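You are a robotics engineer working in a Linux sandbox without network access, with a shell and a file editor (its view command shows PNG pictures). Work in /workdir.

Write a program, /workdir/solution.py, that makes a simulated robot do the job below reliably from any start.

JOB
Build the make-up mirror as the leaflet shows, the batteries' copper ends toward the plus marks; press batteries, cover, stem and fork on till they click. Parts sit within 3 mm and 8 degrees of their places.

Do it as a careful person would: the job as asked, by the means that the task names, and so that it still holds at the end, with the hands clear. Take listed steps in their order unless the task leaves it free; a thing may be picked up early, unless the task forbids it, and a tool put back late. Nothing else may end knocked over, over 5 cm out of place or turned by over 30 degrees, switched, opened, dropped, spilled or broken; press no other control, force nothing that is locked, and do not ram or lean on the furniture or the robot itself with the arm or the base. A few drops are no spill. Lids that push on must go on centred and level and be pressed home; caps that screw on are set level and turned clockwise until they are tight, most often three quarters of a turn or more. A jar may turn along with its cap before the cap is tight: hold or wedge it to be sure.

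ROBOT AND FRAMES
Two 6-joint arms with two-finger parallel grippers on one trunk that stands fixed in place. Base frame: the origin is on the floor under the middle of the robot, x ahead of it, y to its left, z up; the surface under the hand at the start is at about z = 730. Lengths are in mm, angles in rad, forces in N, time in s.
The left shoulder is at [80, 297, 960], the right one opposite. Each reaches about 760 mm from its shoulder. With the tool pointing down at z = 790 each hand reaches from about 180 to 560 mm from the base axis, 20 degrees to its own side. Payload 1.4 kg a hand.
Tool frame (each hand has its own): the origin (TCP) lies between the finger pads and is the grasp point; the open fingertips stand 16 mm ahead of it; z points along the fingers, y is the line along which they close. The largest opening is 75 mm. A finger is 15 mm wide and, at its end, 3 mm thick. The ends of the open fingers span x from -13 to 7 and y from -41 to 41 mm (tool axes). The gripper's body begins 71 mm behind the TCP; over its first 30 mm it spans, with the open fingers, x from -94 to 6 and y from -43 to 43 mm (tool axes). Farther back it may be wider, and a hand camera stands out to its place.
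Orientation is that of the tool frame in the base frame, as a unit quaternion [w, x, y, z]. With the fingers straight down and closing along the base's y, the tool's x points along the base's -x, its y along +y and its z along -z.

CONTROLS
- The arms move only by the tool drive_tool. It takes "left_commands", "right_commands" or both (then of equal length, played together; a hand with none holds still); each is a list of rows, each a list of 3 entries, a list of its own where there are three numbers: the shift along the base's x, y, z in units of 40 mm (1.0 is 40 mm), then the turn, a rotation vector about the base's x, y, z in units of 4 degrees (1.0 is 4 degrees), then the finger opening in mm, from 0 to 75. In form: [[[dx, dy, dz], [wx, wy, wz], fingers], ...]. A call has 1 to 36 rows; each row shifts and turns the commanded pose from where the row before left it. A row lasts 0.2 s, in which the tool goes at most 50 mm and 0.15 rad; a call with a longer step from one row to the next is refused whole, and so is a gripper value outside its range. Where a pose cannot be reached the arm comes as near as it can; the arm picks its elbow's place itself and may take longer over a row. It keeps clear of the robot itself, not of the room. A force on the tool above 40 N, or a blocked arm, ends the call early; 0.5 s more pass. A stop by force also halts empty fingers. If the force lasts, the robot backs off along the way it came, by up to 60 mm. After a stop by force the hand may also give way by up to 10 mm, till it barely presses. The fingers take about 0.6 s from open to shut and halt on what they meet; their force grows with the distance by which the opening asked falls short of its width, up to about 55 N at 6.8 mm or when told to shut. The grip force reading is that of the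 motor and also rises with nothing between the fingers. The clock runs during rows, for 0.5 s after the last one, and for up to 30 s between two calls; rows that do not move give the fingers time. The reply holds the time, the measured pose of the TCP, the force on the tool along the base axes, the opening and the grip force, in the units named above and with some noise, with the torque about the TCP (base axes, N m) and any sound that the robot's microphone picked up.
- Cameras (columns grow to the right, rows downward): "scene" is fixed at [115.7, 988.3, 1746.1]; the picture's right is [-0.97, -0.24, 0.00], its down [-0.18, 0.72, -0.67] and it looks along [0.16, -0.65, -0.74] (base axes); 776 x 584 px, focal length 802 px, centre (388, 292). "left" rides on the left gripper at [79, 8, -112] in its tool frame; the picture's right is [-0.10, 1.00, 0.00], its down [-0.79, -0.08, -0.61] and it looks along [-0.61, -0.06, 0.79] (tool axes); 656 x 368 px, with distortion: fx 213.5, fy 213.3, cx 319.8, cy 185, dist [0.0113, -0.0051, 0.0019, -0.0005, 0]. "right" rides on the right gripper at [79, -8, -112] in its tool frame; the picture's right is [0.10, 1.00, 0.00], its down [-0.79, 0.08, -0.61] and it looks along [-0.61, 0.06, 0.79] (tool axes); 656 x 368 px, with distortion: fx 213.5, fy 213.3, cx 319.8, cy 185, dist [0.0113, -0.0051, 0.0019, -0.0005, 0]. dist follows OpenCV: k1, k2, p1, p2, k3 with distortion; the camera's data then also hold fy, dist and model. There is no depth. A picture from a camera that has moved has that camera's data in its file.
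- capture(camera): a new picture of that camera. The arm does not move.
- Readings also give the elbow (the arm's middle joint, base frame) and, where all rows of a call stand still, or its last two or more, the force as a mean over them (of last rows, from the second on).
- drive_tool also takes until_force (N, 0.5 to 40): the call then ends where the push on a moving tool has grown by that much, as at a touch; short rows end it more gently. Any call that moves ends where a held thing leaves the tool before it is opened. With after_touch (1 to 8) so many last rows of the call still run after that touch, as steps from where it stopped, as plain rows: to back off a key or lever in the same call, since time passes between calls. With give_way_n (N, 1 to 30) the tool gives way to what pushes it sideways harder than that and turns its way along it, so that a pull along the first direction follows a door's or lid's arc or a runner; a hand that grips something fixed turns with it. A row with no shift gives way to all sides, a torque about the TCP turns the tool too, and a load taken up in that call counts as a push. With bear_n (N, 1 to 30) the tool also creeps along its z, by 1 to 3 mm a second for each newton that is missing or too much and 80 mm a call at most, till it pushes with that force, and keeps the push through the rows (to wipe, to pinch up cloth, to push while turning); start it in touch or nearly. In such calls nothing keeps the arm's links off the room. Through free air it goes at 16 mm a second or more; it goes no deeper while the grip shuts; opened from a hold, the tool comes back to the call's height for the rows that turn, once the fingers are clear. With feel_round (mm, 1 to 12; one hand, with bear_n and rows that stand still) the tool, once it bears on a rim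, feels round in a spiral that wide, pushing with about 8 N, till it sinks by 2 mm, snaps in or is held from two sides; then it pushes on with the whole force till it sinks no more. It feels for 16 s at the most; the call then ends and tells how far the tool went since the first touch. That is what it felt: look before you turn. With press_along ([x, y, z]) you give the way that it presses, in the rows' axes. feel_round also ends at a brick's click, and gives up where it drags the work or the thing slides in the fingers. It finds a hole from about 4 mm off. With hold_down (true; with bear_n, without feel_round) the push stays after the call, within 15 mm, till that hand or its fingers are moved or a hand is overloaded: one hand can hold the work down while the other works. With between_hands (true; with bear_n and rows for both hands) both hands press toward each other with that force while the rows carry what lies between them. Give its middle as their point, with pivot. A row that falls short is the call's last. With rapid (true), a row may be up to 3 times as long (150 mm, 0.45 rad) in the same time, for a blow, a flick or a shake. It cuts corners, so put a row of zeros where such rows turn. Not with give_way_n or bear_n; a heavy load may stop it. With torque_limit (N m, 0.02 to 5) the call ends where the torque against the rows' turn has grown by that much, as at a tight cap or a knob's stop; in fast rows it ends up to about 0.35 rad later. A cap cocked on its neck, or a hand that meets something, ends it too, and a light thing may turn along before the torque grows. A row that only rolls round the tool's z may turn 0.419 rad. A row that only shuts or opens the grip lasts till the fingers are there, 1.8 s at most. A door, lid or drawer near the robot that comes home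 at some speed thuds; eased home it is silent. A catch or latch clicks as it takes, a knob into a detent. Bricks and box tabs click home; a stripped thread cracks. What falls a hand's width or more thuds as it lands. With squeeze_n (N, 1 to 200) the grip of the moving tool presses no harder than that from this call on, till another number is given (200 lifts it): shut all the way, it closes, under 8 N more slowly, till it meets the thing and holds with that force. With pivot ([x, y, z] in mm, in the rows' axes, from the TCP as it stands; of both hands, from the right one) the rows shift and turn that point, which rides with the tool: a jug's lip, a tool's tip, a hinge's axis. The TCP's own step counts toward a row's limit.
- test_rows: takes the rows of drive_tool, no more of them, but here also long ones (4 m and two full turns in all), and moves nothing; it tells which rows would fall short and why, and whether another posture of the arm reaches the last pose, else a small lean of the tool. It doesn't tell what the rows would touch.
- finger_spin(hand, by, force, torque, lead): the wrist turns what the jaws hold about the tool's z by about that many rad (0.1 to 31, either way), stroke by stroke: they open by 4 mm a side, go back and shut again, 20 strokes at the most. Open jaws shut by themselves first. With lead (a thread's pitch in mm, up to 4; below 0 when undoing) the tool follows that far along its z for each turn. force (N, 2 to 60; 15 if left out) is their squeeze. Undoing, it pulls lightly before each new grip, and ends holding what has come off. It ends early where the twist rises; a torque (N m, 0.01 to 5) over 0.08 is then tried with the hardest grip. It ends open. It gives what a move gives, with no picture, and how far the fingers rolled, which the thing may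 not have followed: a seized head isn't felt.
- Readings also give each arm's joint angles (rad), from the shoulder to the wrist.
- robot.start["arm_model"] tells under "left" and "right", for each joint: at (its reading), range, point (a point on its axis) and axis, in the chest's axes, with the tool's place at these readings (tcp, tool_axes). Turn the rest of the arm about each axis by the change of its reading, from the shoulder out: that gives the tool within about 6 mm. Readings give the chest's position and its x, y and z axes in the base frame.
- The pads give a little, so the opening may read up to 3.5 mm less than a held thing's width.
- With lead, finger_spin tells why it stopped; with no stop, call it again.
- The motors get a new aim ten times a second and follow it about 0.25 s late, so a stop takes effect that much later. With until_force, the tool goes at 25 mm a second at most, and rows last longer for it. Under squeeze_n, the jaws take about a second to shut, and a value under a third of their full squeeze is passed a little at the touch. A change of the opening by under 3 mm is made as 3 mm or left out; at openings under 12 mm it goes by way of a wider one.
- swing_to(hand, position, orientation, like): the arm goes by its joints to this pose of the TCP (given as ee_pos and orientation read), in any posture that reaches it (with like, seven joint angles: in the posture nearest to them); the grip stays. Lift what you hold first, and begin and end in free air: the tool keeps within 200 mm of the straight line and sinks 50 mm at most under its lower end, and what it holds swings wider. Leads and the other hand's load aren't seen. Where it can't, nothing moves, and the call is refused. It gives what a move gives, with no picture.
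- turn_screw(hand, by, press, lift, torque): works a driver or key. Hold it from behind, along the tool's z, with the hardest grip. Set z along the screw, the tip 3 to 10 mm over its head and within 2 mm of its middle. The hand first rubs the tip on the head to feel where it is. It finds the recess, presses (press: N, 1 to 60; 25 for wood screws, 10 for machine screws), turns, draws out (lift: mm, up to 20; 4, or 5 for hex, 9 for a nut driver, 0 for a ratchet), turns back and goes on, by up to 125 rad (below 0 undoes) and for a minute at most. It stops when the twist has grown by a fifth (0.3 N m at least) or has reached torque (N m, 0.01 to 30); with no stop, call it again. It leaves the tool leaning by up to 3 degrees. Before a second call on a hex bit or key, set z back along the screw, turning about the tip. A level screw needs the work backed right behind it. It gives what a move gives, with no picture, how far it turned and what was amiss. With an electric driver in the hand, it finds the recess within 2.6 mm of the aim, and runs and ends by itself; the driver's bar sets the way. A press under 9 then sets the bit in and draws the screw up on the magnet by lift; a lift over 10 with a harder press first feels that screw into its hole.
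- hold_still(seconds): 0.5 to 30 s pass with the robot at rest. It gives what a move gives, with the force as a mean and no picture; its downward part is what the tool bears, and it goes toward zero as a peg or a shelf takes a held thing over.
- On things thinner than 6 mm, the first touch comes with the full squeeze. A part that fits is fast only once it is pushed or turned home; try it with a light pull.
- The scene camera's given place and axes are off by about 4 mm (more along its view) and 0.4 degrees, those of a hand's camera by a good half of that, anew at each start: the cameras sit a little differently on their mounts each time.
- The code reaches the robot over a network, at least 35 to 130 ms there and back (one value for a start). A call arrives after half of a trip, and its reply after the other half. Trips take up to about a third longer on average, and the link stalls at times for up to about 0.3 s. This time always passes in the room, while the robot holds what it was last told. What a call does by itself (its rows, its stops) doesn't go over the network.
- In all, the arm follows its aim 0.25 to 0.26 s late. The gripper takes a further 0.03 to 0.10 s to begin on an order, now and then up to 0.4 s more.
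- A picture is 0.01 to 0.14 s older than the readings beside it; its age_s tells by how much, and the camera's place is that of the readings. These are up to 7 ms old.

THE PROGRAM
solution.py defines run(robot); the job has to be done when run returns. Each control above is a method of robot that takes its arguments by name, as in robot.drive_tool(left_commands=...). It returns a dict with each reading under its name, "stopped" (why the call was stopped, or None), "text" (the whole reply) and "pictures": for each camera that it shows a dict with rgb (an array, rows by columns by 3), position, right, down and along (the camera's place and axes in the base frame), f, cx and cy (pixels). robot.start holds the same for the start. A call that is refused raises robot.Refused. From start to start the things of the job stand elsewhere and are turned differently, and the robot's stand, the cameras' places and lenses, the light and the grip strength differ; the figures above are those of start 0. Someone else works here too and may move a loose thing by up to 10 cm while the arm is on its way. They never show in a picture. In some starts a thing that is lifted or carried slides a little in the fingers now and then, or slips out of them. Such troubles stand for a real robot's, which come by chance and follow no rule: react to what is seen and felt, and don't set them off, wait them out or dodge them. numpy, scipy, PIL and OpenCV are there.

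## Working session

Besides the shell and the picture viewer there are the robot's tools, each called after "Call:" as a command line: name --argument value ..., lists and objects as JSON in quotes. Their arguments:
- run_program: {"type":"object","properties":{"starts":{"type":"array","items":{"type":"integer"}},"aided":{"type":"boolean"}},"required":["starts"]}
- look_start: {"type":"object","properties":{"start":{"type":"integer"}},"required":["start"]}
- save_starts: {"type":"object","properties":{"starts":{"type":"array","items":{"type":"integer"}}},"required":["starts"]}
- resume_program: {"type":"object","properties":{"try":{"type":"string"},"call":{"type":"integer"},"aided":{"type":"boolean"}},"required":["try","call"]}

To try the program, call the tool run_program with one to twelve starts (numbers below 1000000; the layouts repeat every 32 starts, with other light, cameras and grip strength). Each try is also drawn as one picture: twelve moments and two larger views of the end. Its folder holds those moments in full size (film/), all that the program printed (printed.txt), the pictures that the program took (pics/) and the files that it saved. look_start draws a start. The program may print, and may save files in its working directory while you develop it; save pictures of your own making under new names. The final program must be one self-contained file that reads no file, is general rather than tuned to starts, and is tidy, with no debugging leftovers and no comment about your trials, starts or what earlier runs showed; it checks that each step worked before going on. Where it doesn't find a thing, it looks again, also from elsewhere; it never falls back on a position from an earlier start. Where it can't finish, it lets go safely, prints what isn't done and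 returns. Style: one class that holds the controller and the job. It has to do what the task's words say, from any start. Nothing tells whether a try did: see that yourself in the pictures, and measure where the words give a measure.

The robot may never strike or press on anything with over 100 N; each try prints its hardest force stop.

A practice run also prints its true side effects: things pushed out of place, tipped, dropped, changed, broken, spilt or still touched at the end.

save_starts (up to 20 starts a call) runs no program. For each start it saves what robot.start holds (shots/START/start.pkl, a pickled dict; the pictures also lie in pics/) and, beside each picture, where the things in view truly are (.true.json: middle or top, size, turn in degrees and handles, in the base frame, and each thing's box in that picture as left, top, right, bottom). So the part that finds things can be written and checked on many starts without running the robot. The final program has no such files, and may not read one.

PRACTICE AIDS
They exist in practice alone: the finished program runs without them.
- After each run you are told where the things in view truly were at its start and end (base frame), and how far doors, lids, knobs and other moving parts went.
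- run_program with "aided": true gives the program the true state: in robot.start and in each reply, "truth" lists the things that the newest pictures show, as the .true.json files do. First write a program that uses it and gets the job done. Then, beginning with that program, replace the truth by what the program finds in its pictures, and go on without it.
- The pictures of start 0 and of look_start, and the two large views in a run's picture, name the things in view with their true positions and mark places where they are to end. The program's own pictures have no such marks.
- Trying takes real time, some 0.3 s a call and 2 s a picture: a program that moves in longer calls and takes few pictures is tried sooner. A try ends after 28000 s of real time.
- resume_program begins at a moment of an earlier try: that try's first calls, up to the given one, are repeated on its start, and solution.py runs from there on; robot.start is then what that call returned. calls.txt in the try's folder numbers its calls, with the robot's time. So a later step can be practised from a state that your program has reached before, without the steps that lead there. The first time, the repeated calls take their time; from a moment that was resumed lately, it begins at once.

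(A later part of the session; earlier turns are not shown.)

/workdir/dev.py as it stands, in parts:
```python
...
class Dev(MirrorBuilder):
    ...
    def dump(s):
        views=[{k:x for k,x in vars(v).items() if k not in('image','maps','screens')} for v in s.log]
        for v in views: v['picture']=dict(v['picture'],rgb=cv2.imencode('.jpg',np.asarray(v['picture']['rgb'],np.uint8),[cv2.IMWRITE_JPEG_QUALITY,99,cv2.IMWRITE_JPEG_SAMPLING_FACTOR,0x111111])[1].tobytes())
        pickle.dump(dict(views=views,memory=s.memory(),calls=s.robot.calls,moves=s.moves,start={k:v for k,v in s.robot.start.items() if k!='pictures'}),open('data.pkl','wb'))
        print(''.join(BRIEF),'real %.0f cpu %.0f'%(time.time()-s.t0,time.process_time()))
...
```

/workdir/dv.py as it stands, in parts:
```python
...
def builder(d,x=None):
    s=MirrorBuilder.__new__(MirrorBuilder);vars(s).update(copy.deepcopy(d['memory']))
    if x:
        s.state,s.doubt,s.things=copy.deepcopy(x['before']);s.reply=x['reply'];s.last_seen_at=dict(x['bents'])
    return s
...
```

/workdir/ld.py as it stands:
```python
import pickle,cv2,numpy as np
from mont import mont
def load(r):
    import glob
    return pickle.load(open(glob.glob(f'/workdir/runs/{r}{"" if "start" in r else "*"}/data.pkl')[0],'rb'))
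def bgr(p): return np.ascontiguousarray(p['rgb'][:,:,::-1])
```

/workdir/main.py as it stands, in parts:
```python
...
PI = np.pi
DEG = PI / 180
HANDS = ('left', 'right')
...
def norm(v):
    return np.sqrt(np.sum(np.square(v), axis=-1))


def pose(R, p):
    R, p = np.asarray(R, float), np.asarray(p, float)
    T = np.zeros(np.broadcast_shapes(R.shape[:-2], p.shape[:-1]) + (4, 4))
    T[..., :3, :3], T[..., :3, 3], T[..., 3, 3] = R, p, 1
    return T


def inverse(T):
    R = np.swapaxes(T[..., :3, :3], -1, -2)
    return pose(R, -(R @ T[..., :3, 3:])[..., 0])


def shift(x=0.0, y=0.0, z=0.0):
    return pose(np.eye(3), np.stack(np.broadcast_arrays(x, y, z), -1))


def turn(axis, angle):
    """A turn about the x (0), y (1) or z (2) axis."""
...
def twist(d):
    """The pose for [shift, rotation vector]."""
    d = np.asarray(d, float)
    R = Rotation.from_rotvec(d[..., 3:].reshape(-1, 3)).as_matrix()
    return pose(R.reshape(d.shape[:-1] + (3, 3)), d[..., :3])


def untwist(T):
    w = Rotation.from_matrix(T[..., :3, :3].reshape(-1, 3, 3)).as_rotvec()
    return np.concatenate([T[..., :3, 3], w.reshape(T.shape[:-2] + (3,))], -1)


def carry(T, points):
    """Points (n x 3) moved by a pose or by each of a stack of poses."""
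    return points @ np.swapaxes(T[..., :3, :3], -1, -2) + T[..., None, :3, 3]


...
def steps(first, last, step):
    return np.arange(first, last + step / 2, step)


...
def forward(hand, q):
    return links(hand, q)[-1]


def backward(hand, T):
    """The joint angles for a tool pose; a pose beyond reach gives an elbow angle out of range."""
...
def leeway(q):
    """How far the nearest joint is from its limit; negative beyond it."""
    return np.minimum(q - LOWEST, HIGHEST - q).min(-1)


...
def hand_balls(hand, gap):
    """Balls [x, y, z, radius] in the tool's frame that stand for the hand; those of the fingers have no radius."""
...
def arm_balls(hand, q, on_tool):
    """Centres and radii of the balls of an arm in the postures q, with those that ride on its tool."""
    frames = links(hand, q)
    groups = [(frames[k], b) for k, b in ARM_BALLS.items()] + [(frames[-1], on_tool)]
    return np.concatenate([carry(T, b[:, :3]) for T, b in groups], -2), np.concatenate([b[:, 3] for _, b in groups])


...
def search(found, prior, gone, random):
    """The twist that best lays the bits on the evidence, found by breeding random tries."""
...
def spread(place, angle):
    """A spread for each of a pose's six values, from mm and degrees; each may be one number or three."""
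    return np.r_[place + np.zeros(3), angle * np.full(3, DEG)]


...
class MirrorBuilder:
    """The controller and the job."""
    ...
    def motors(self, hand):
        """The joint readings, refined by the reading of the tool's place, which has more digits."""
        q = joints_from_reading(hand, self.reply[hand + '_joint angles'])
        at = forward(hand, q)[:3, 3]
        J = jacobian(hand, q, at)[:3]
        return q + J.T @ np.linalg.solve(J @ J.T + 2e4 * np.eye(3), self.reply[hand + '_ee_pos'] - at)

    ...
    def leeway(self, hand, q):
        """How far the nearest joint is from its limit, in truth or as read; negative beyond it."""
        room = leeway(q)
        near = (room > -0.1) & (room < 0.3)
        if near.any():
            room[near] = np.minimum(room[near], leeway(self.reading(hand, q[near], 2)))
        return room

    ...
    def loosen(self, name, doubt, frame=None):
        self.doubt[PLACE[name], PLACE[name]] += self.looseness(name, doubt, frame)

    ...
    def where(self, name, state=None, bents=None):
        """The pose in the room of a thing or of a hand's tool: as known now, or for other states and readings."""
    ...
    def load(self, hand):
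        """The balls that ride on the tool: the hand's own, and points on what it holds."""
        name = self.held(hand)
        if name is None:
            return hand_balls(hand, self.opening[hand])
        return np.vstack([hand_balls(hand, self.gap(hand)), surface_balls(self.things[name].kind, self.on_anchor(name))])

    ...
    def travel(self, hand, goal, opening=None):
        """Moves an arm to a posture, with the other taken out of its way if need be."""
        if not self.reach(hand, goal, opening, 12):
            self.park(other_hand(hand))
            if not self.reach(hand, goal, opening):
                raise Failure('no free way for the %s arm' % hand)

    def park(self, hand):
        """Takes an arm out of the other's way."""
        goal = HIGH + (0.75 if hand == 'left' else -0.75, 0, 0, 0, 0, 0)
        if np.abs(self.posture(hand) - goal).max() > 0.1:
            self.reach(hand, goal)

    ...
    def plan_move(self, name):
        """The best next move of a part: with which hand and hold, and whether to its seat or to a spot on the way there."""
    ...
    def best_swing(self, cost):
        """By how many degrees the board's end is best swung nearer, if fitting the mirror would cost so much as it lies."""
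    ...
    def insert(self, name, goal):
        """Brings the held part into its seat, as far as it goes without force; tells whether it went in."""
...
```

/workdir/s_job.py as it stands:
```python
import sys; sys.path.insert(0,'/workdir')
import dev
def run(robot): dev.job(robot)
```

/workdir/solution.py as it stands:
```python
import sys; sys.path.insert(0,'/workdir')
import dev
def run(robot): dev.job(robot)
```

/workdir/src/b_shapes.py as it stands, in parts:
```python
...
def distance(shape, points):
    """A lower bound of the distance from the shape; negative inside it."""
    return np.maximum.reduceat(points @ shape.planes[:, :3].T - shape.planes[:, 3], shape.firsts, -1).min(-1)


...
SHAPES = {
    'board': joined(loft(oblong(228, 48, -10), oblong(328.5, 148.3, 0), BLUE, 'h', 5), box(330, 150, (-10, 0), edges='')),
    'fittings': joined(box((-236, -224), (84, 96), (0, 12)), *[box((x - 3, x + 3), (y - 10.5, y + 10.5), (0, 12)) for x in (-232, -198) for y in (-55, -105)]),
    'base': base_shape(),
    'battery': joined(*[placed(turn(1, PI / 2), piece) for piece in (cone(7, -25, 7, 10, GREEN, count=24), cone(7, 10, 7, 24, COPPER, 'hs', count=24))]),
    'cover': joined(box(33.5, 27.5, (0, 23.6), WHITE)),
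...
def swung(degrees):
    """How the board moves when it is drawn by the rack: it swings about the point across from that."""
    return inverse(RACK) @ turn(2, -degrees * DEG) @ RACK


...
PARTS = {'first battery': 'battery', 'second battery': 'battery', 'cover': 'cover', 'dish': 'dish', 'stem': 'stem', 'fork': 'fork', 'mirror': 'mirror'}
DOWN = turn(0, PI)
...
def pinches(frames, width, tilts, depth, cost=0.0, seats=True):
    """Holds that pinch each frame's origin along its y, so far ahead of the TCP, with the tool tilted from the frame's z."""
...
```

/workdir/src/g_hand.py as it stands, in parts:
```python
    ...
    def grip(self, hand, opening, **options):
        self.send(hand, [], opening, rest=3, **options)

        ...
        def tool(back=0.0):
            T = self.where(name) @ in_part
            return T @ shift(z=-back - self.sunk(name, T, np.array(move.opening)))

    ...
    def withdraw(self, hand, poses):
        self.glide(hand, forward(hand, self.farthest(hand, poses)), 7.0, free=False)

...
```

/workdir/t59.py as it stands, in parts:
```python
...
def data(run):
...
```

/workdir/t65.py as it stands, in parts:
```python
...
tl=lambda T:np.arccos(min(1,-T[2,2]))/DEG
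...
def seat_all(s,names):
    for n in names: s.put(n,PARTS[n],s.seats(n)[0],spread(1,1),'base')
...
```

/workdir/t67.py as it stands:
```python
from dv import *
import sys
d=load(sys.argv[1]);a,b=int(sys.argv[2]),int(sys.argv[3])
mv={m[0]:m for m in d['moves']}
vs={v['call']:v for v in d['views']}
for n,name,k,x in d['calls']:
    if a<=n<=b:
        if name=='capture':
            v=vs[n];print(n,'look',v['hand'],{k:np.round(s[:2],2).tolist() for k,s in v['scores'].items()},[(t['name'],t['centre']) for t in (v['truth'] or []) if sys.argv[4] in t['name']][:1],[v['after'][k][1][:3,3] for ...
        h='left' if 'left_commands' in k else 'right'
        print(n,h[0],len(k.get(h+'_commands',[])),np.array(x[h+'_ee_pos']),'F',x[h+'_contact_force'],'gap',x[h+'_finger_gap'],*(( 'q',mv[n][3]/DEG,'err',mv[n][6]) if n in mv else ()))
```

```bash
cd /workdir && export OMP_NUM_THREADS=1 OPENBLAS_NUM_THREADS=1; cat > t75.py <<'E'
"""mirror plans in all layouts: hand, tilt, slant, cost, pinch place"""
from t65 import *
def one(s):
    m=s.plan_move('mirror');o=''
    if m.cost>3.5:
        sw=s.best_swing(m.cost);s.things['board'].home=s.things['board'].home@swung(sw);o='[%.1f sw%d]'%(m.cost,sw);m=s.plan_move('mirror')
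    if np.isinf(m.cost): return o+'-'
    return o+'%s%d/s%d(%.1f)%s'%(m.hand[0],tl(m.tool),norm(untwist(inverse(s.where('mirror')@m.hold['pose'])@m.tool)[3:])/DEG,m.cost,np.rint((m.hold['pose']@shift(z=m.hold['depth']))[[0,2],3]).astype(int))
for n in range(32):
    s=pickle.load(open(f'cache/s{n}.pkl','rb'));s.grips=G;seat_all(s,list(PARTS)[:6]);print(n,one(s),end='; ')
E
python t75.py > o1.txt &
sleep 8; ./ed <<'E'
@@ src/b_shapes.py
[[[[         holds = [pinches(turn(1, around * DEG) @ shift(aside, 0, ...         points = np.vstack([points] + [SHAPES['fork']
        frames = {lap: turn(1, around * DEG) @ shift(aside, 0, np.sqrt(55 ** 2 - aside ** 2) - lap / 2) @ DOWN for lap in (22, 34)}
        holds = [pinches(T, 14, (0,), 16 - lap / 2, (aside / 60) ** 2 + (T[:, 0, 3] / 35) ** 2 + (34 - lap) / 20) for lap, T in frames.items()]
]]]]
E
python t75.py > o2.txt; wait; cat o1.txt; echo; echo; cat o2.txt
```

```text
0 l36/s0(1.8)[-33  20]; 1 r24/s0(1.6)[ 1 39]; 2 r24/s0(0.8)[28 27]; 3 r30/s0(1.6)[31 24]; 4 r48/s0(3.3)[37 13]; 5 r30/s6(2.0)[31 24]; 6 r30/s0(3.0)[41 10]; 7 r30/s9(3.0)[31 24]; 8 r42/s0(2.4)[35 17]; 9 r18/s0(1.0)[25 30]; 10 r24/s0(1.4)[39 14]; 11 r24/s0(0.8)[15 35]; 12 [9.2 sw5]r30/s6(1.9)[31 24]; 13 r42/s0(2.3)[35 17]; 14 r24/s0(0.8)[15 35]; 15 r36/s0(2.0)[33 20]; 16 r30/s6(2.9)[-11  40]; 17 r18/s0(0.7)[12 36]; 18 [4.7 sw3]r30/s6(1.9)[31 24]; 19 r29/s0(1.8)[41 10]; 20 [inf sw8]r36/s6(2.5)[22 31]; 21 r24/s6(1.9)[28 27]; 22 r24/s0(1.1)[39 14]; 23 r24/s0(0.8)[15 35]; 24 [11.2 sw5]r30/s6(2.4)[31 24]; 25 r42/s0(3.2)[35 17]; 26 [5.9 sw8]r48/s0(2.8)[37 13]; 27 r24/s0(0.7)[15 35]; 28 r36/s0(1.8)[33 20]; 29 r18/s0(0.9)[25 30]; 30 r24/s0(0.9)[28 27]; 31 l41/s0(2.2)[-35  17]; 

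0 l42/s0(2.4)[-13  37]; 1 r24/s0(1.6)[ 1 39]; 2 r24/s0(1.0)[15 35]; 3 r36/s0(2.0)[ 9 38]; 4 [4.0 sw0]r54/s0(4.0)[20 33]; 5 r36/s6(2.4)[ 9 38]; 6 r30/s0(3.1)[-11  40]; 7 r30/s6(3.2)[-11  40]; 8 r48/s0(3.2)[17 35]; 9 r18/s0(1.2)[12 36]; 10 r30/s0(1.7)[19 33]; 11 r24/s0(0.9)[ 1 39]; 12 [9.9 sw5]r30/s4(2.2)[ 5 39]; 13 r42/s0(2.9)[25 28]; 14 r24/s0(0.9)[ 1 39]; 15 r42/s0(2.7)[25 28]; 16 r30/s6(2.9)[-11  40]; 17 r18/s0(0.8)[12 36]; 18 [5.1 sw3]r30/s6(2.3)[ 5 39]; 19 r36/s0(2.3)[22 31]; 20 [inf sw8]r36/s6(2.9)[22 31]; 21 r24/s4(2.0)[ 1 39]; 22 r29/s0(1.5)[19 33]; 23 r24/s0(0.9)[ 1 39]; 24 [12.2 sw5]r36/s6(2.6)[ 9 38]; 25 [4.1 sw0]r42/s0(4.1)[35 17]; 26 [6.4 sw5]r59/s0(4.1)[24 31]; 27 r24/s0(0.8)[ 1 39]; 28 r42/s0(2.4)[13 37]; 29 r18/s0(1.1)[12 36]; 30 r29/s0(1.3)[ 5 39]; 31 l47/s0(3.0)[-17  35]; 
```

```bash
cd /workdir && ./ed <<'E'
@@ src/g_hand.py
<<<<
        try:
            self.withdraw(hand, shift(z=how.frees + steps(0, 20, 5)) @ self.tool(hand))
====
        if kind == 'mirror' and self.gap(hand) < self.hold['width'] + 0.8:
            self.grip(hand, 0, squeeze_n=how.squeeze)
        try:
            self.withdraw(hand, shift(z=how.frees + steps(0, 20, 5)) @ self.tool(hand))
>>>>
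<<<<
        """Checks that the loosely held mirror has come out of its rack, and only then grips it firmly."""
        self.loosen('mirror', spread((0, 0, 5), 0))
====
        """Checks that the mirror has come out of its rack. Fingers that took it aslant grip it firmly only then."""
        self.loosen('mirror', spread((0, 0, 6), 0))
>>>>
E
for f in runs/03[0-7]*/log.txt; do echo $f $(grep -c DONE $f) $(grep -E "TROUBLE" $f | sed 's/TROUBLE the//' | cut -c1-40 | head -5); done | cut -c6-230; cat t72.py
```

```text
030_start44/log.txt 0
030_start56/log.txt 0
030_start57/log.txt 0
031_start58/log.txt 0
034_start102/log.txt 8 59 first battery is not where it was
034_start108/log.txt 6 258 mirror slipped out of the fingers 265 mirror cannot be moved by either 271 mirror cannot be moved by either 277 mirror cannot be moved by either 283 mirror cannot be moved by either
034_start84/log.txt 8 315 mirror slipped out of the fingers 348 dish is not where it was left
035_start114/log.txt 8
035_start140/log.txt 8 159 stem slipped out of the fingers 212 stem was missed by the fingers
035_start96/log.txt 8 143 dish is not home 147 dish is not home 151 dish is not home 202 stem slipped out of the fingers 298 left arm was held up
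036_start100/log.txt 8
036_start97/log.txt 8
036_start98/log.txt 8 184 fork slipped out of the fingers
036_start99/log.txt 8 140 left arm was held up
037_start101/log.txt 8 209 fork slipped out of the fingers
037_start103/log.txt 8
037_start104/log.txt 8 324 mirror does not go into its seat
037_start105/log.txt 8
from t65 import *
d=load(sys.argv[1]);n=int(sys.argv[2]);h=sys.argv[3];s=builder(d)
x=[c for c in d['calls'] if c[0]==n][0][3];s.reply=x;qr=s.motors(h)
for lab,q in(('read',qr),('true',s.posture(h,qr))):
    c,r=arm_balls(h,q,hand_balls(h,s.gap(h)));dd=distance(SHAPES['stand'],c)-r
    for k in np.argsort(dd)[:3]: print(lab,c[k],r[k],dd[k],carry(inverse(forward(h,q)),c[k][None]))
```

```bash
cd /workdir && export OMP_NUM_THREADS=1 OPENBLAS_NUM_THREADS=1; python t67.py 036_start98 178 186 'fork' | cut -c1-200;  python t67.py 037_start101 202 210 'fork' | cut -c1-200; python t67.py 035_start96 196 203 'stem' | cut -c1-200; python t67.py 035_start140 153 160 'stem' | cut -c1-200; grep -h -B1 -A1 "held up" runs/03[56]*/log.txt | cut -c1-300
```

```text
178 look left {'board': [0.66, 103.0], 'base': [0.59, 28.26], 'fork': [0.5, 440.84]} [('mirror fork', [487.0, 315.0, 749.0])] [array([497.8 , 364.38, 755.18])]
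179 l 6 [548.2 286.3 748.3] F [-0.1, -0.2, 0.7] gap 31.0 q [-15.12  66.19  64.73  53.2   26.81 -90.69] err [-0.34 -0.74  0.28]
180 l 3 [548.  286.6 748.1] F [-2.2, 0.7, 1.9] gap 9.6
181 l 6 [546.3 285.5 776.1] F [0.9, -0.7, -1.9] gap 9.6 q [-15.05  62.89  65.01  56.64  27.03 -90.75] err [-1.78  1.36 -1.5 ]
182 look left {'board': [0.66, 116.0], 'fork': [0.52, 316.6]} [('mirror fork', [485.0, 316.0, 776.0])] [array([495.56, 365.36, 781.66])]
183 l 36 [488.1 307.7 952.7] F [1.6, 0.4, -1.0] gap 9.6
184 l 35 [447.9 315.9 979.1] F [2.3, -1.7, -0.9] gap 0.0
185 r 29 [ 249.  -487.4 1050.8] F [0.3, 0.5, -1.0] gap 0.0 q [-42.88 -11.96 100.56  68.98  -0.16  -0.19] err [-1.82  1.85  0.38]
186 l 11 [431.8 286.3 933.4] F [0.0, 1.0, 1.5] gap 0.0 q [-26.35  11.33 132.13  -8.28  59.56 -30.49] err [-0.99 -0.6  -0.24]
202 look right {'board': [0.5, 31.0], 'base': [0.35, 271.0], 'stem': [0.56, 152.22]} [('mirror fork', [543.0, 244.0, 750.0])] [array([496.55, 236.51, 755.02])]
203 l 12 [522.  313.5 819.5] F [-1.7, -0.6, 0.1] gap 32.0 q [ 3.26 54.68 59.92 59.38 -2.97  6.3 ] err [1.22 1.   1.03]
204 look left {'board': [0.63, 94.0], 'base': [0.57, 76.41], 'fork': [0.48, 400.17]} [('mirror fork', [543.0, 244.0, 750.0])] [array([496.53, 236.49, 753.98])]
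205 l 10 [524.6 309.2 777.8] F [-0.4, 0.5, 1.3] gap 32.0 q [ 2.98 58.29 62.87 53.08 -2.89  6.82] err [-0.75 -0.2   0.14]
206 look left {'board': [0.63, 77.0], 'fork': [0.44, 430.32]} [('mirror fork', [543.0, 244.0, 750.0])] [array([496.22, 236.63, 754.56])]
207 l 6 [526.5 306.8 754.4] F [-3.0, 0.3, 1.7] gap 32.0 q [ 2.51 61.38 62.43 50.76 -2.85  6.93] err [-0.79 -3.09  0.82]
208 l 3 [527.9 304.3 755.1] F [-4.1, -1.2, 1.5] gap 9.4
209 l 6 [528.9 303.7 786.6] F [-0.1, -0.1, -1.8] gap 0.0
210 l 8 [522.7 309.8 831.2] F [-0.3, -0.6, -1.1] gap 0.0 q [ 2.98 54.33 58.24 61.71 -3.5   6.59] err [-1.46  2.14 -1.05]
196 r 6 [254.2 149.4 788.4] F [-0.4, -2.2, 2.2] gap 43.7 q [ 70.21  38.15 112.19 -12.41 -12.64   6.35] err [-0.46 -1.13  0.71]
197 look right {'board': [0.74, 55.82], 'base': [0.38, 229.38], 'stem': [0.52, 151.59]} [('mirror stem', [284.0, 176.0, 754.0])] [array([303.36, 220.3 , 756.21])]
198 r 7 [268.  161.1 771.2] F [-2.1, -3.0, 0.8] gap 43.7 q [ 69.34  43.34 107.54 -13.05 -12.59   7.02] err [ 1.93 -1.73  0.92]
199 r 3 [268.6 161.8 771.2] F [-1.0, -3.2, 2.0] gap 16.6
200 r 6 [270.  162.4 801.4] F [-0.2, -0.7, -1.7] gap 16.6 q [ 69.09  39.16 106.92  -8.71 -12.6    7.4 ] err [2.43 0.01 0.78]
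201 look right {'board': [0.68, 55.39], 'base': [0.46, 212.06], 'stem': [0.42, 113.59]} [('mirror stem', [287.0, 175.0, 782.0])] [array([308.13, 219.37, 784.54])]
202 r 36 [299.1 177.2 886. ] F [-0.9, 0.4, 0.0] gap 0.0
203 r 31 [ 252.8 -482.8 1046. ] F [0.4, 0.3, -1.2] gap 0.0 q [-42.86 -11.6  100.42  68.64  -0.43   0.09] err [-0.69 -0.48 -0.08]
153 r 24 [ 499.  -237.6  829. ] F [-0.4, 0.3, 1.7] gap 54.5 q [11.37 39.73 87.04 38.13 -7.3  10.77] err [ 0.15 -0.18 -1.42]
154 look right {'board': [0.7, 98.01], 'base': [0.56, 236.34], 'stem': [0.48, 138.02]} [('mirror stem', [556.0, -233.0, 754.0])] [array([ 509.49, -251.08,  755.77])]
155 r 9 [ 512.8 -241.   791.8] F [-2.3, 0.3, 1.4] gap 54.5 q [10.97 45.77 85.76 33.04 -7.78 11.86] err [2.52 0.85 0.39]
156 look right {'board': [0.71, 79.5], 'base': [0.57, 261.59], 'stem': [0.45, 152.14]} [('mirror stem', [556.0, -233.0, 754.0])] [array([ 510.05, -250.95,  754.83])]
157 r 6 [ 515.2 -242.7  768.7] F [-3.0, -0.2, 2.1] gap 54.5 q [10.7  48.94 85.78 30.02 -7.99 11.92] err [-1.7   0.29  0.25]
158 r 3 [ 517.  -243.5  768.4] F [-3.2, -0.1, 0.9] gap 29.0
159 r 6 [ 521.8 -241.9  801.7] F [-0.1, 0.8, -1.2] gap 0.0
160 r 8 [ 507.4 -237.   844.5] F [2.4, 0.4, -1.4] gap 0.0 q [11.23 39.74 83.71 40.82 -8.29 10.7 ] err [-0.89 -0.63 -0.45]
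   297 TEXT ["left hand out of reach, approached as far as the arm can: row 1 (row 1: the arm can't take that pose from this posture; short by 8.0 mm and 0.017 rad)"]
  298 TROUBLE the left arm was held up
   300 TEXT ['stopped in row 7 (left hand): the held thing left the tool; the commanded pose is now the measured one']
--
   139 TEXT ["left hand out of reach, approached as far as the arm can: row 5 (row 5: the arm would meet the robot's body; short by 5.0 mm and 0.0 rad)"]
  140 TROUBLE the left arm was held up
  141 plan stem r w18 tilt 22 20 cost 5.1 spot
```

```bash
cd /workdir; cp s_job.py solution.py; python -c "import main"
```

```text
(no output)
```

Call:
run_program --starts '[106,107,109,110]' --aided true

```text
start 106: the program ran to its end; ended at 525 s after 264 calls; force stops 0; side effects: none; picture: runs/038_start106/film.png
truly, at the start (base frame, mm): earring dish middle [365.0, -375.0, 747.0], turned 81.0 degrees; round mirror middle [509.0, -264.0, 799.0], turned -95.0 degrees; battery middle [393.0, 231.0, 747.0], turned 166.0 degrees; battery middle [628.0, 133.0, 737.0], turned 93.0 degrees; battery cover middle [295.0, 51.0, 750.0], turned 166.0 degrees; mirror stem middle [400.0, -272.0, 754.0], turned -38.0 degrees; mirror fork middle [508.0, 121.0, 751.0], turned -35.0 degrees; mirror base middle [465.0, -34.0, 758.0], turned -95.0 degrees; blue work board middle [445.0, -32.0, 766.0], turned -95.0 degrees
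truly, at the end (base frame, mm): earring dish middle [459.0, -99.0, 774.0], turned -155.0 degrees; round mirror middle [465.0, -34.0, 934.0], turned -95.0 degrees; battery cover middle [471.0, 29.0, 774.0], turned -95.0 degrees; mirror stem middle [465.0, -34.0, 812.0], turned -96.0 degrees; mirror fork middle [465.0, -34.0, 896.0], turned 84.0 degrees
+pPfirs +Pseco +Pcove +dish +Pstem +Pfork +mirr dish  real 1020 cpu 49

start 107: the program ran to its end; ended at 607 s after 305 calls; force stops 0; side effects: none; picture: runs/038_start107/film.png
truly, at the start (base frame, mm): earring dish middle [232.0, -310.0, 751.0], turned -121.0 degrees; round mirror middle [467.0, -252.0, 799.0], turned -87.0 degrees; battery middle [559.0, 57.0, 737.0], turned 50.0 degrees; battery middle [478.0, 205.0, 747.0], turned -91.0 degrees; battery cover middle [218.0, 78.0, 752.0], turned 80.0 degrees; mirror stem middle [226.0, -228.0, 749.0], turned 150.0 degrees; mirror fork middle [303.0, 283.0, 751.0], turned 14.0 degrees; mirror base middle [390.0, -31.0, 758.0], turned -87.0 degrees; blue work board middle [370.0, -32.0, 766.0], turned -87.0 degrees; make-up mirror leaflet middle [693.0, 18.0, 863.0], turned -76.0 degrees
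truly, at the end (base frame, mm): earring dish middle [393.0, -95.0, 774.0], turned -52.0 degrees; round mirror middle [390.0, -30.0, 934.0], turned -88.0 degrees; battery cover middle [386.0, 34.0, 774.0], turned 93.0 degrees; mirror stem middle [390.0, -30.0, 812.0], turned -88.0 degrees; mirror fork middle [390.0, -30.0, 896.0], turned 93.0 degrees
+Pfirs [68 second battery slipped out of the fingers]+Pseco +Pcove ~+dish [171 right arm was held up]~[198 stem slipped out of the fingers]+Pstem +Pfork +mirr dish  real 1175 cpu 67

start 109: the program ran to its end; ended at 539 s after 262 calls; force stops 0; side effects: none; picture: runs/038_start109/film.png
truly, at the start (base frame, mm): earring dish middle [352.0, -280.0, 746.0], turned 63.0 degrees; round mirror middle [531.0, -144.0, 799.0], turned -88.0 degrees; battery middle [552.0, 188.0, 747.0], turned -106.0 degrees; battery middle [608.0, 319.0, 737.0], turned -55.0 degrees; battery cover middle [575.0, 111.0, 752.0], turned 173.0 degrees; mirror stem middle [469.0, -101.0, 754.0], turned -93.0 degrees; mirror fork middle [381.0, 398.0, 750.0], turned -29.0 degrees
truly, at the end (base frame, mm): earring dish middle [460.0, 14.0, 774.0], turned 138.0 degrees; round mirror middle [457.0, 79.0, 934.0], turned -88.0 degrees; battery cover middle [454.0, 142.0, 774.0], turned 93.0 degrees; mirror stem middle [457.0, 78.0, 812.0], turned -178.0 degrees; mirror fork middle [457.0, 78.0, 896.0], turned 92.0 degrees; blue work board middle [437.0, 77.0, 766.0], turned -88.0 degrees; mirror base middle [457.0, 78.0, 758.0], turned -88.0 degrees; make-up mirror leaflet middle [765.0, 129.0, 863.0], turned -86.0 degrees
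[44 first battery is not where it was]+Pfirs +Pseco +Pcove +dish +Pstem +Pfork +mirr dish  real 1017 cpu 47

start 110: the program ran to its end; ended at 688 s after 327 calls; force stops 0; side effects: none; picture: runs/038_start110/film.png
truly, at the start (base frame, mm): earring dish middle [372.0, -245.0, 752.0], turned 75.0 degrees; round mirror middle [461.0, -228.0, 799.0], turned -95.0 degrees; battery middle [429.0, 247.0, 747.0], turned 127.0 degrees; battery middle [249.0, 159.0, 737.0], turned 75.0 degrees; battery cover middle [298.0, 319.0, 752.0], turned 64.0 degrees; mirror stem middle [552.0, -42.0, 749.0], turned 84.0 degrees; mirror fork middle [597.0, 242.0, 747.0], turned 96.0 degrees; mirror base middle [417.0, 2.0, 758.0], turned -95.0 degrees; blue work board middle [397.0, 4.0, 766.0], turned -95.0 degrees
truly, at the end (base frame, mm): earring dish middle [412.0, -61.0, 774.0], turned 102.0 degrees; round mirror middle [417.0, 2.0, 934.0], turned -95.0 degrees; battery cover middle [423.0, 66.0, 774.0], turned -96.0 degrees; mirror stem middle [417.0, 2.0, 812.0], turned -94.0 degrees; mirror fork middle [417.0, 2.0, 896.0], turned 85.0 degrees
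[46 left arm was held up][54 right arm was held up]~+Pfirs +Pseco +Pcove +dish ~[177 stem slipped out of the fingers]+Pstem ~[238 fork slipped out of the fingers]+p[283 fork is not home]Pfork +mirr dish  real 1289 cpu 81
```

```bash
cd /workdir && cut -c1-240 runs/038_start107/log.txt | sed -n '5,34p'; echo; cut -c1-240 runs/038_start110/log.txt
```

```text
  60 plan second l w14 tilt 10 0 cost 3.9 spot
   68 TEXT ['stopped in row 5 (left hand): the held thing left the tool; the commanded pose is now the measured one']
  68 TROUBLE the second battery slipped out of the fingers
  74 spot second battery True [533.   70.4 737.2]
  74 plan second l w14 tilt 10 0 cost 2.9 seat
  91 peck True t1(0.6 0.3 16.1) (0.5 0.3 6.4) (-0.2 1.0 5.3)
  94 press True 2 10N[-0.2 -0.1 -5.2]
  97 second battery DONE  t=182
  97 plan cover l w67 tilt 7 8 cost 3.0 seat
  101 upset cover [ 0.1  2.5  1.5  2.7 -0.5 -0.3] 0.66
  114 peck True t2(-0.7 -0.8 20.7) (-0.0 -0.0 5.5) (0.0 -0.8 2.6)
  118 press True 3 16N[ 0.   0.4 -1.1]
  121 cover DONE  t=216
  121 plan dish r w57 tilt 14 39 cost 1.1 seat
  129 plan dish r w57 tilt False 40 cost 2.6 spot
  137 plan dish r w57 tilt 0 0 cost 0.2 seat
  155 peck True t0(0.7 0.5 12.0) (0.7 -0.5 2.0) (0.5 -0.1 1.7) j(0.8 -0.1 1.5)
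  163 dish DONE [ 0.9 -0.4  0.8 -0.1 -0.   0.1] t=302
  163 plan stem r w18 tilt 20 23 cost 5.2 spot
  165 plan stem r w18 tilt 18 20 cost 5.1 spot
   170 TEXT ["right hand out of reach, approached as far as the arm can: row 5 (row 5: the arm would meet the robot's body; short by 5.0 mm and 0.017 rad)"]
  171 TROUBLE the right arm was held up
  172 plan stem r w30 tilt 19 15 cost 5.6 spot
  180 plan stem r w30 tilt False 15 cost 3.7 spot
  188 plan stem l w18 tilt 50 40 cost 2.2 seat
   198 TEXT ['stopped in row 6 (left hand): the held thing left the tool; the commanded pose is now the measured one']
  198 TROUBLE the stem slipped out of the fingers
  205 spot stem True [ 290.4 -124.   754.7]
  205 plan stem r w18 tilt 21 70 cost 3.8 seat
  225 peck True t1(0.1 -0.6 22.0) (0.8 0.2 6.9) (-0.6 0.9 1.3)

  40 plan first  l w50 tilt 2 16 cost 5.2 spot
   45 TEXT ["left hand out of reach, approached as far as the arm can: row 5 (row 5: the arm would meet the robot's body; short by 5.0 mm and 0.017 rad)"]
  46 TROUBLE the left arm was held up
  47 plan first  r w50 tilt 2 1 cost 5.4 spot
   53 TEXT ["right hand out of reach, approached as far as the arm can: row 4 (row 4: the arm would meet the robot's body; short by 4.0 mm and 0.0 rad)"]
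  54 TROUBLE the right arm was held up
  55 plan first  l w50 tilt 10 1 cost 6.9 spot
  64 plan first  l w50 tilt False 0 cost 2.6 spot
  72 plan first  l w14 tilt 12 12 cost 1.0 seat
  87 peck True t0(0.0 -0.1 16.5) (0.5 -0.4 6.4) (1.1 -0.4 5.5)
  90 press True 2 11N[ 1.   1.5 -5.3]
  93 first battery DONE  t=195
  93 plan second l w14 tilt 0 0 cost 1.8 seat
  110 peck True t0(-0.5 1.0 16.3) (-0.5 0.9 6.0) (-0.8 1.0 6.1) j(-1.5 0.8 5.7)
  113 press True 2 10N[ 0.9  0.3 -5.1]
  116 second battery DONE  t=233
  116 plan cover l w55 tilt 1 0 cost 0.3 seat
  132 peck True t0(0.2 0.6 20.5) (-0.1 -0.2 6.4) (-0.5 0.3 2.4)
  137 press True 4 22N[-0.  -0.3 -0.5]
  140 cover DONE  t=274
  140 plan dish r w57 tilt 0 0 cost 0.2 seat
  157 peck True t0(0.0 -0.7 10.3) (0.4 0.4 2.1) (0.6 1.0 2.0) j(-1.5 1.0 1.4)
  165 dish DONE [-0.2  1.   0.7 -0.1 -0.   0. ] t=324
  165 plan stem r w18 tilt 20 30 cost 5.2 spot
  167 plan stem r w18 tilt 19 30 cost 5.9 spot
  176 plan stem r w18 tilt False 30 cost 5.6 spot
   177 TEXT ['stopped in row 35 (right hand): the held thing left the tool; the commanded pose is now the measured one']
  177 TROUBLE the stem slipped out of the fingers
  183 spot stem True [ 266.5 -230.5  755.3]
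  183 plan stem l w18 tilt 45 50 cost 3.4 seat
  207 peck True t4(-0.6 -1.0 19.8) (0.1 0.3 7.5) (0.0 0.4 1.7)
  213 press True 5 22N[ 1.2  0.9 -1.2]
  216 stem DONE  t=437
  216 plan fork l w10 tilt 20 29 cost 6.5 spot
  224 plan fork l w10 tilt False 30 cost 5.7 spot
  231 plan fork l w10 tilt 12 80 cost 4.0 seat
   238 TEXT ['stopped in row 6 (left hand): the held thing left the tool; the commanded pose is now the measured one']
  238 TROUBLE the fork slipped out of the fingers
  246 spot fork True [474.9 243.8 752.3]
  246 plan fork l w10 tilt 2 90 cost 5.9 seat
  266 peck True t1(0.2 0.9 19.2) (-0.1 0.4 13.3) j(0.7 -1.7 4.3) (-0.4 0.2 2.5)
  276 press False 1 6N[ 0.1  0.2 -0.2]
  283 TROUBLE the fork is not home
  292 press True 3 16N[-0.1  0.6 -1.7]
  294 fork DONE  t=612
  294 plan mirror r w14 tilt 24 23 cost 0.9 seat
  311 upset mirror [-1.   0.1 -2.4  0.1  0.6  0.2] 0.33
  315 peck True t1(-0.8 0.5 27.0) (1.1 0.3 8.9) (0.8 0.1 0.1)
  324 mirror DONE [ 0.4  0.   0.  -0.1  0.5 -0.2] t=670
  326 dish DONE [-0.3  1.   0.7  0.   0.1 -0. ] t=674
```

```bash
cd /workdir && export OMP_NUM_THREADS=1 OPENBLAS_NUM_THREADS=1; cat > t72.py <<'E'
from t65 import *
for run,n,h in [('036_start99',139,'left'),('038_start107',170,'right'),('038_start110',45,'left'),('038_start110',53,'right')]:
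    d=load(run);s=builder(d)
    x=[c for c in d['calls'] if c[0]==n][0][3];s.reply=x;q=s.motors(h);T=forward(h,q)
    c,r=arm_balls(h,q,hand_balls(h,s.gap(h)));dd=distance(SHAPES['stand'],c)-r
    print(run,h,'tcp',T[:3,3],'x',T[:3,0],'z',T[:3,2],'gap',s.gap(h),'true-read',s.tool(h)[:3,3]-T[:3,3])
    for k in np.argsort(dd)[:2]: print('   ',c[k],r[k],'%.1f'%dd[k],carry(inverse(T),c[k][None]))
# nearest approaches without complaint
rows=[]
for f in sorted(glob.glob('runs/03[4-8]*/data.pkl')):
    d=pickle.load(open(f,'rb'));s=builder(d)
    for c in d['calls']:
        if c[1]=='drive_tool':
            h='left' if 'left_commands' in c[2] else 'right';s.reply=c[3];q=s.motors(h);cc,r=arm_balls(h,q,hand_balls(h,s.gap(h)));dd=distance(SHAPES['stand'],cc)-r;k=dd.argmin()
            rows.append((dd[k],f[5:17],c[0],cc[k].round(),r[k],carry(inverse(forward(h,q)),cc[k][None])[0].round(),'body' in c[3]['text']))
for r in sorted(rows,key=lambda r:r[0])[:40]: print('%.1f'%r[0],*r[1:])
E
python t72.py
```

```text
036_start99 left tcp [ 235.18 -148.48  764.37] x [-0.99  0.1   0.02] z [-0.04 -0.19 -0.98] gap 42.4 true-read [-63.98 -10.12 -32.04]
    [ 153.84 -108.52  882.95] 18.0 18.9 [[  87.    8. -121.]]
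    [ 170.6  -111.76  882.96] 9.0 28.0 [[  70.      6.44 -121.  ]]
038_start107 right tcp [ 211.53 -233.19  754.94] x [-0.89 -0.43  0.12] z [-0.25  0.25 -0.94] gap 41.5 true-read [-15.69   7.49  -3.9 ]
    [ 167.11 -307.81  876.31] 18.0 12.3 [[  87.   -8. -121.]]
    [ 181.7  -299.08  874.73] 9.0 19.7 [[  70.     -6.44 -121.  ]]
038_start110 left tcp [246.39 164.29 754.86] x [-0.97  0.24  0.03] z [-0.02  0.07 -1.  ] gap 61.0 true-read [-20.44 -23.65 -10.83]
    [165.84 184.09 878.93] 18.0 14.9 [[  87.    8. -121.]]
    [196.19 173.61 877.68] 9.0 22.7 [[  55.      5.06 -121.  ]]
038_start110 right tcp [249.1  166.99 765.42] x [-0.95  0.3   0.03] z [-0.    0.08 -1.  ] gap 68.1 true-read [-70.73  10.84 -35.84]
    [164.28 175.89 887.89] 18.0 23.9 [[  87.   -8. -121.]]
    [195.65 168.95 887.2 ] 9.0 32.2 [[  55.     -5.06 -121.  ]]
-4.5 036_start99/ 163 [ 179. -100.  830.] 18.0 [  87.    8. -121.] False
1.3 035_start96/ 194 [184.   2. 829.] 18.0 [  87.   -8. -121.] False
2.1 036_start100 157 [185. 347. 823.] 18.0 [  87.    8. -121.] False
4.2 037_start105 47 [169. 100. 808.] 0.0 [  7. -42. -50.] False
8.9 037_start104 69 [177. 154. 873.] 18.0 [  87.    8. -121.] False
9.1 037_start104 68 [177. 154. 873.] 18.0 [  87.    8. -121.] False
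9.5 037_start105 46 [175.  97. 830.] 0.0 [  7. -42. -50.] False
9.7 035_start96/ 196 [193.  16. 815.] 18.0 [  87.   -8. -121.] False
10.3 036_start98/ 192 [193. 307. 841.] 18.0 [  87.    8. -121.] False
10.7 036_start98/ 142 [194. -55. 814.] 18.0 [  87.    8. -121.] False
10.9 037_start103 97 [176. 144. 819.] 0.0 [-94.  51. -45.] False
11.0 037_start105 48 [186.  95. 826.] 10.0 [ -2. -35. -74.] False
11.1 038_start110 71 [176. -97. 856.] 0.0 [-94. -55. -50.] False
11.2 037_start103 96 [176. 133. 820.] 0.0 [-94.  61. -45.] False
11.2 037_start105 49 [186.  97. 852.] 10.0 [ -2. -35. -74.] False
11.4 037_start103 98 [176. 143. 849.] 0.0 [-94.  51. -45.] False
11.5 037_start103 93 [176. 132. 838.] 0.0 [-94.  61. -45.] False
11.6 036_start99/ 165 [ 195. -102.  815.] 18.0 [  87.    8. -121.] False
11.7 038_start110 66 [ 177. -105.  845.] 0.0 [-94. -50. -50.] False
12.2 037_start105 44 [177.  99. 830.] 0.0 [  7. -42. -50.] False
12.3 038_start107 170 [ 167. -308.  876.] 18.0 [  87.   -8. -121.] True
12.7 038_start110 68 [ 178. -105.  825.] 0.0 [-94. -50. -50.] False
12.9 038_start110 70 [ 178. -100.  811.] 0.0 [-94. -54. -50.] False
12.9 036_start99/ 167 [ 196. -106.  815.] 18.0 [  87.    8. -121.] False
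13.0 037_start103 95 [178. 132. 841.] 0.0 [-94.  61. -45.] False
13.2 038_start110 69 [ 178. -102.  813.] 0.0 [-94. -50. -50.] False
14.0 034_start102 56 [197. -35. 769.] 18.0 [  87.   -8. -121.] False
14.2 038_start107 206 [179. -21. 842.] 0.0 [-94.  47. -60.] False
14.2 038_start107 207 [179. -22. 842.] 0.0 [-94.  47. -60.] False
14.3 037_start104 128 [ 179. -211.  841.] 0.0 [-94. -63. -60.] False
14.9 037_start104 130 [ 180. -219.  820.] 0.0 [-94. -63. -60.] False
14.9 038_start110 45 [166. 184. 879.] 18.0 [  87.    8. -121.] True
15.4 036_start100 159 [198. 353. 807.] 18.0 [  87.    8. -121.] False
15.9 036_start98/ 117 [ 175. -251.  880.] 18.0 [  87.   -8. -121.] False
16.7 036_start99/ 152 [ 163. -141.  881.] 18.0 [  87.   -8. -121.] False
16.9 036_start98/ 116 [ 175. -251.  881.] 18.0 [  87.   -8. -121.] False
17.0 036_start98/ 144 [200. -51. 810.] 18.0 [  87.    8. -121.] False
17.4 036_start99/ 151 [ 163. -142.  881.] 18.0 [  87.   -8. -121.] False
18.3 035_start96/ 181 [193. -79. 882.] 18.0 [  87.    8. -121.] False
18.9 036_start99/ 139 [ 154. -109.  883.] 18.0 [  87.    8. -121.] True
```

```bash
cd /workdir && export OMP_NUM_THREADS=1 OPENBLAS_NUM_THREADS=1; cat > t76.py <<'E'
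"""commanded poses of all rows near the stand, and whether the robot refused them"""
from dv import *
import re
good,bad=[],[]
for f in sorted(glob.glob('runs/0[234]*/data.pkl')):
    try: d=pickle.load(open(f,'rb'));calls=d['calls'];st=d['start'];st['left_ee_pos']
    except Exception: continue
    def rp(x,h): w,a,b,c=x[h+'_orientation'];return pose(Rotation.from_quat([a,b,c,w]).as_matrix(),x[h+'_ee_pos'])
    if st.get('time_s',9)>1: continue
    C={h:rp(st,h) for h in HANDS}
    for c in calls:
        if len(c)<4: break
        x=c[3]
        if c[1]=='drive_tool':
            h='left' if 'left_commands' in c[2] else 'right';m=re.search(r"row (\d+): the arm would meet the robot's body; short by ([\d.]+)",x['text']);any_short='short by' in x['text']
            for k,r in enumerate(c[2][h+'_commands']):
                P=C[h];C[h]=pose(Rotation.from_rotvec(np.array(r[1])*4*DEG).as_matrix()@P[:3,:3],P[:3,3]+np.array(r[0])*40)
                if m and k+1==int(m[1]): bad.append((h,C[h],P,float(m[2]),f[5:17],c[0],r[2]));print(f,c[0],[l for l in x['text'].split('\n') if 'meet' in l]);break
                if (m or not any_short) and not x['stopped']: good.append((h,C[h],r[2]))
            if x['stopped']: C={h:rp(x,h) for h in HANDS}
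            elif any_short: C[h]=rp(x,h)
pickle.dump((good,bad),open('cache/body.pkl','wb'));print(len(good),len(bad))
E
python t76.py | cut -c1-330
```

```text
runs/036_start99/data.pkl 139 ["left hand out of reach, approached as far as the arm can: row 5 (row 5: the arm would meet the robot's body; short by 5.0 mm and 0.0 rad)"]
runs/038_start107/data.pkl 170 ["right hand out of reach, approached as far as the arm can: row 5 (row 5: the arm would meet the robot's body; short by 5.0 mm and 0.017 rad)"]
runs/038_start110/data.pkl 45 ["left hand out of reach, approached as far as the arm can: row 5 (row 5: the arm would meet the robot's body; short by 5.0 mm and 0.017 rad)"]
runs/038_start110/data.pkl 53 ["right hand out of reach, approached as far as the arm can: row 4 (row 4: the arm would meet the robot's body; short by 4.0 mm and 0.0 rad)"]
60428 4
```

```bash
cd /workdir && cat > solution.py <<'E'
import sys; sys.path.insert(0,'/workdir')
from main import *
import pickle,re
def run(robot):
    s=MirrorBuilder(robot);s.park('right');h='left';out=[];rng=np.random.default_rng(1);n=0
    s.travel(h,backward(h,shift(380,150,900)@turn(1,PI)))
    while n<260:
        gap=float(rng.choice([0,30,70]));R=twist(np.r_[0,0,0,rng.uniform(-.5,.5,2),0])@turn(2,rng.uniform(-PI,PI)*(1 if n%2 else .3))@turn(1,PI)
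        y=rng.uniform(-100,400)
        if n%3: x=rng.uniform(190,270);a,b=shift(x,y,900)@R,shift(x,y,720)@R
        else: z=rng.uniform(740,790);a,b=shift(360,y,z)@R,shift(180,y,z)@R
        Ts=a+np.linspace(0,1,25)[:,None,None]*(b-a);q=backward(h,Ts)
        if leeway(q).min()<.02: continue
        c,r=arm_balls(h,q[0],hand_balls(h,gap))
        if (distance(SHAPES['stand'],c)-r).min()<40: continue
        n+=1;last=s.commanded[h];rows=[]
        for T in list(forward(h,s.order[h]+np.linspace(0,1,11)[1:,None]*(q[0]-s.order[h])))+list(Ts[1:]):
            rows.append([((T[:3,3]-last[:3,3])/40).tolist(),(Rotation.from_matrix(T[:3,:3]@last[:3,:3].T).as_rotvec()/(4*DEG)).tolist(),gap]);last=T
        try: t=robot.test_rows(left_commands=rows)['text']
        except robot.Refused as e: t='REFUSED '+str(e)
        out.append((Ts,gap,t))
        if n<4: print(t[:400])
    pickle.dump(out,open('body.pkl','wb'))
E
```

```text
(no output)
```

Call:
run_program --starts '[1]' --aided true

```text
start 1: the program ran to its end; ended at 37 s after 264 calls; force stops 0; side effects: none; picture: runs/039_start1/film.png
truly, at the start (base frame, mm): earring dish middle [423.0, -381.0, 746.0], turned -29.0 degrees; round mirror middle [540.0, -238.0, 799.0], turned -84.0 degrees; battery middle [436.0, 231.0, 747.0], turned 6.0 degrees; battery middle [436.0, 136.0, 747.0], turned 44.0 degrees; battery cover middle [274.0, 255.0, 752.0], turned 9.0 degrees; mirror stem middle [376.0, -216.0, 754.0], turned 0.0 degrees; mirror fork middle [506.0, 305.0, 749.0], turned 82.0 degrees; mirror base middle [450.0, -22.0, 758.0], turned -84.0 degrees; blue work board middle [430.0, -24.0, 766.0], turned -84.0 degrees
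truly, at the end (base frame, mm): earring dish middle [423.0, -381.0, 746.0], turned -29.0 degrees; round mirror middle [540.0, -238.0, 799.0], turned -84.0 degrees; battery middle [436.0, 231.0, 747.0], turned 6.0 degrees; battery middle [436.0, 136.0, 747.0], turned 44.0 degrees; battery cover middle [274.0, 255.0, 752.0], turned 9.0 degrees; mirror stem middle [376.0, -216.0, 754.0], turned 0.0 degrees; mirror fork middle [506.0, 305.0, 749.0], turned 82.0 degrees; mirror base middle [450.0, -22.0, 758.0], turned -84.0 degrees; blue work board middle [430.0, -24.0, 766.0], turned -84.0 degrees
every row is in reach
every row is in reach
every row is in reach
```

```bash
cd /workdir && cp s_job.py solution.py; export OMP_NUM_THREADS=1 OPENBLAS_NUM_THREADS=1; cat > t77.py <<'E'
from dv import *
import re,collections
o=pickle.load(open('runs/039_start1/body.pkl','rb'))
print(collections.Counter(re.sub(r'[\d.]+','N',t)[:200] for _,_,t in o).most_common(4))
print([t for _,_,t in o if 'body' in t][0])
E
python t77.py
```

```text
[('every row is in reach', 78), ("left hand would fall short: row N, N, N, N, N, N, N (row N: the arm would meet the robot's body; short by N mm and N rad; no clear posture reaches the last pose from here; it does with the tool turned", 14), ("left hand would fall short: row N, N, N (row N: the arm would meet the robot's body; short by N mm and N rad; no clear posture reaches the last pose from here)", 11), ("left hand would fall short: row N, N, N, N, N, N, N, N (row N: the arm would meet the robot's body; short by N mm and N rad; no clear posture reaches the last pose from here; it does with the tool tur", 11)]
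left hand would fall short: row 27, 28, 29, 30, 31, 32, 33, 34 (row 27: the arm would meet the robot's body; short by 6.0 mm and 0.0 rad; no clear posture reaches the last pose from here)
```

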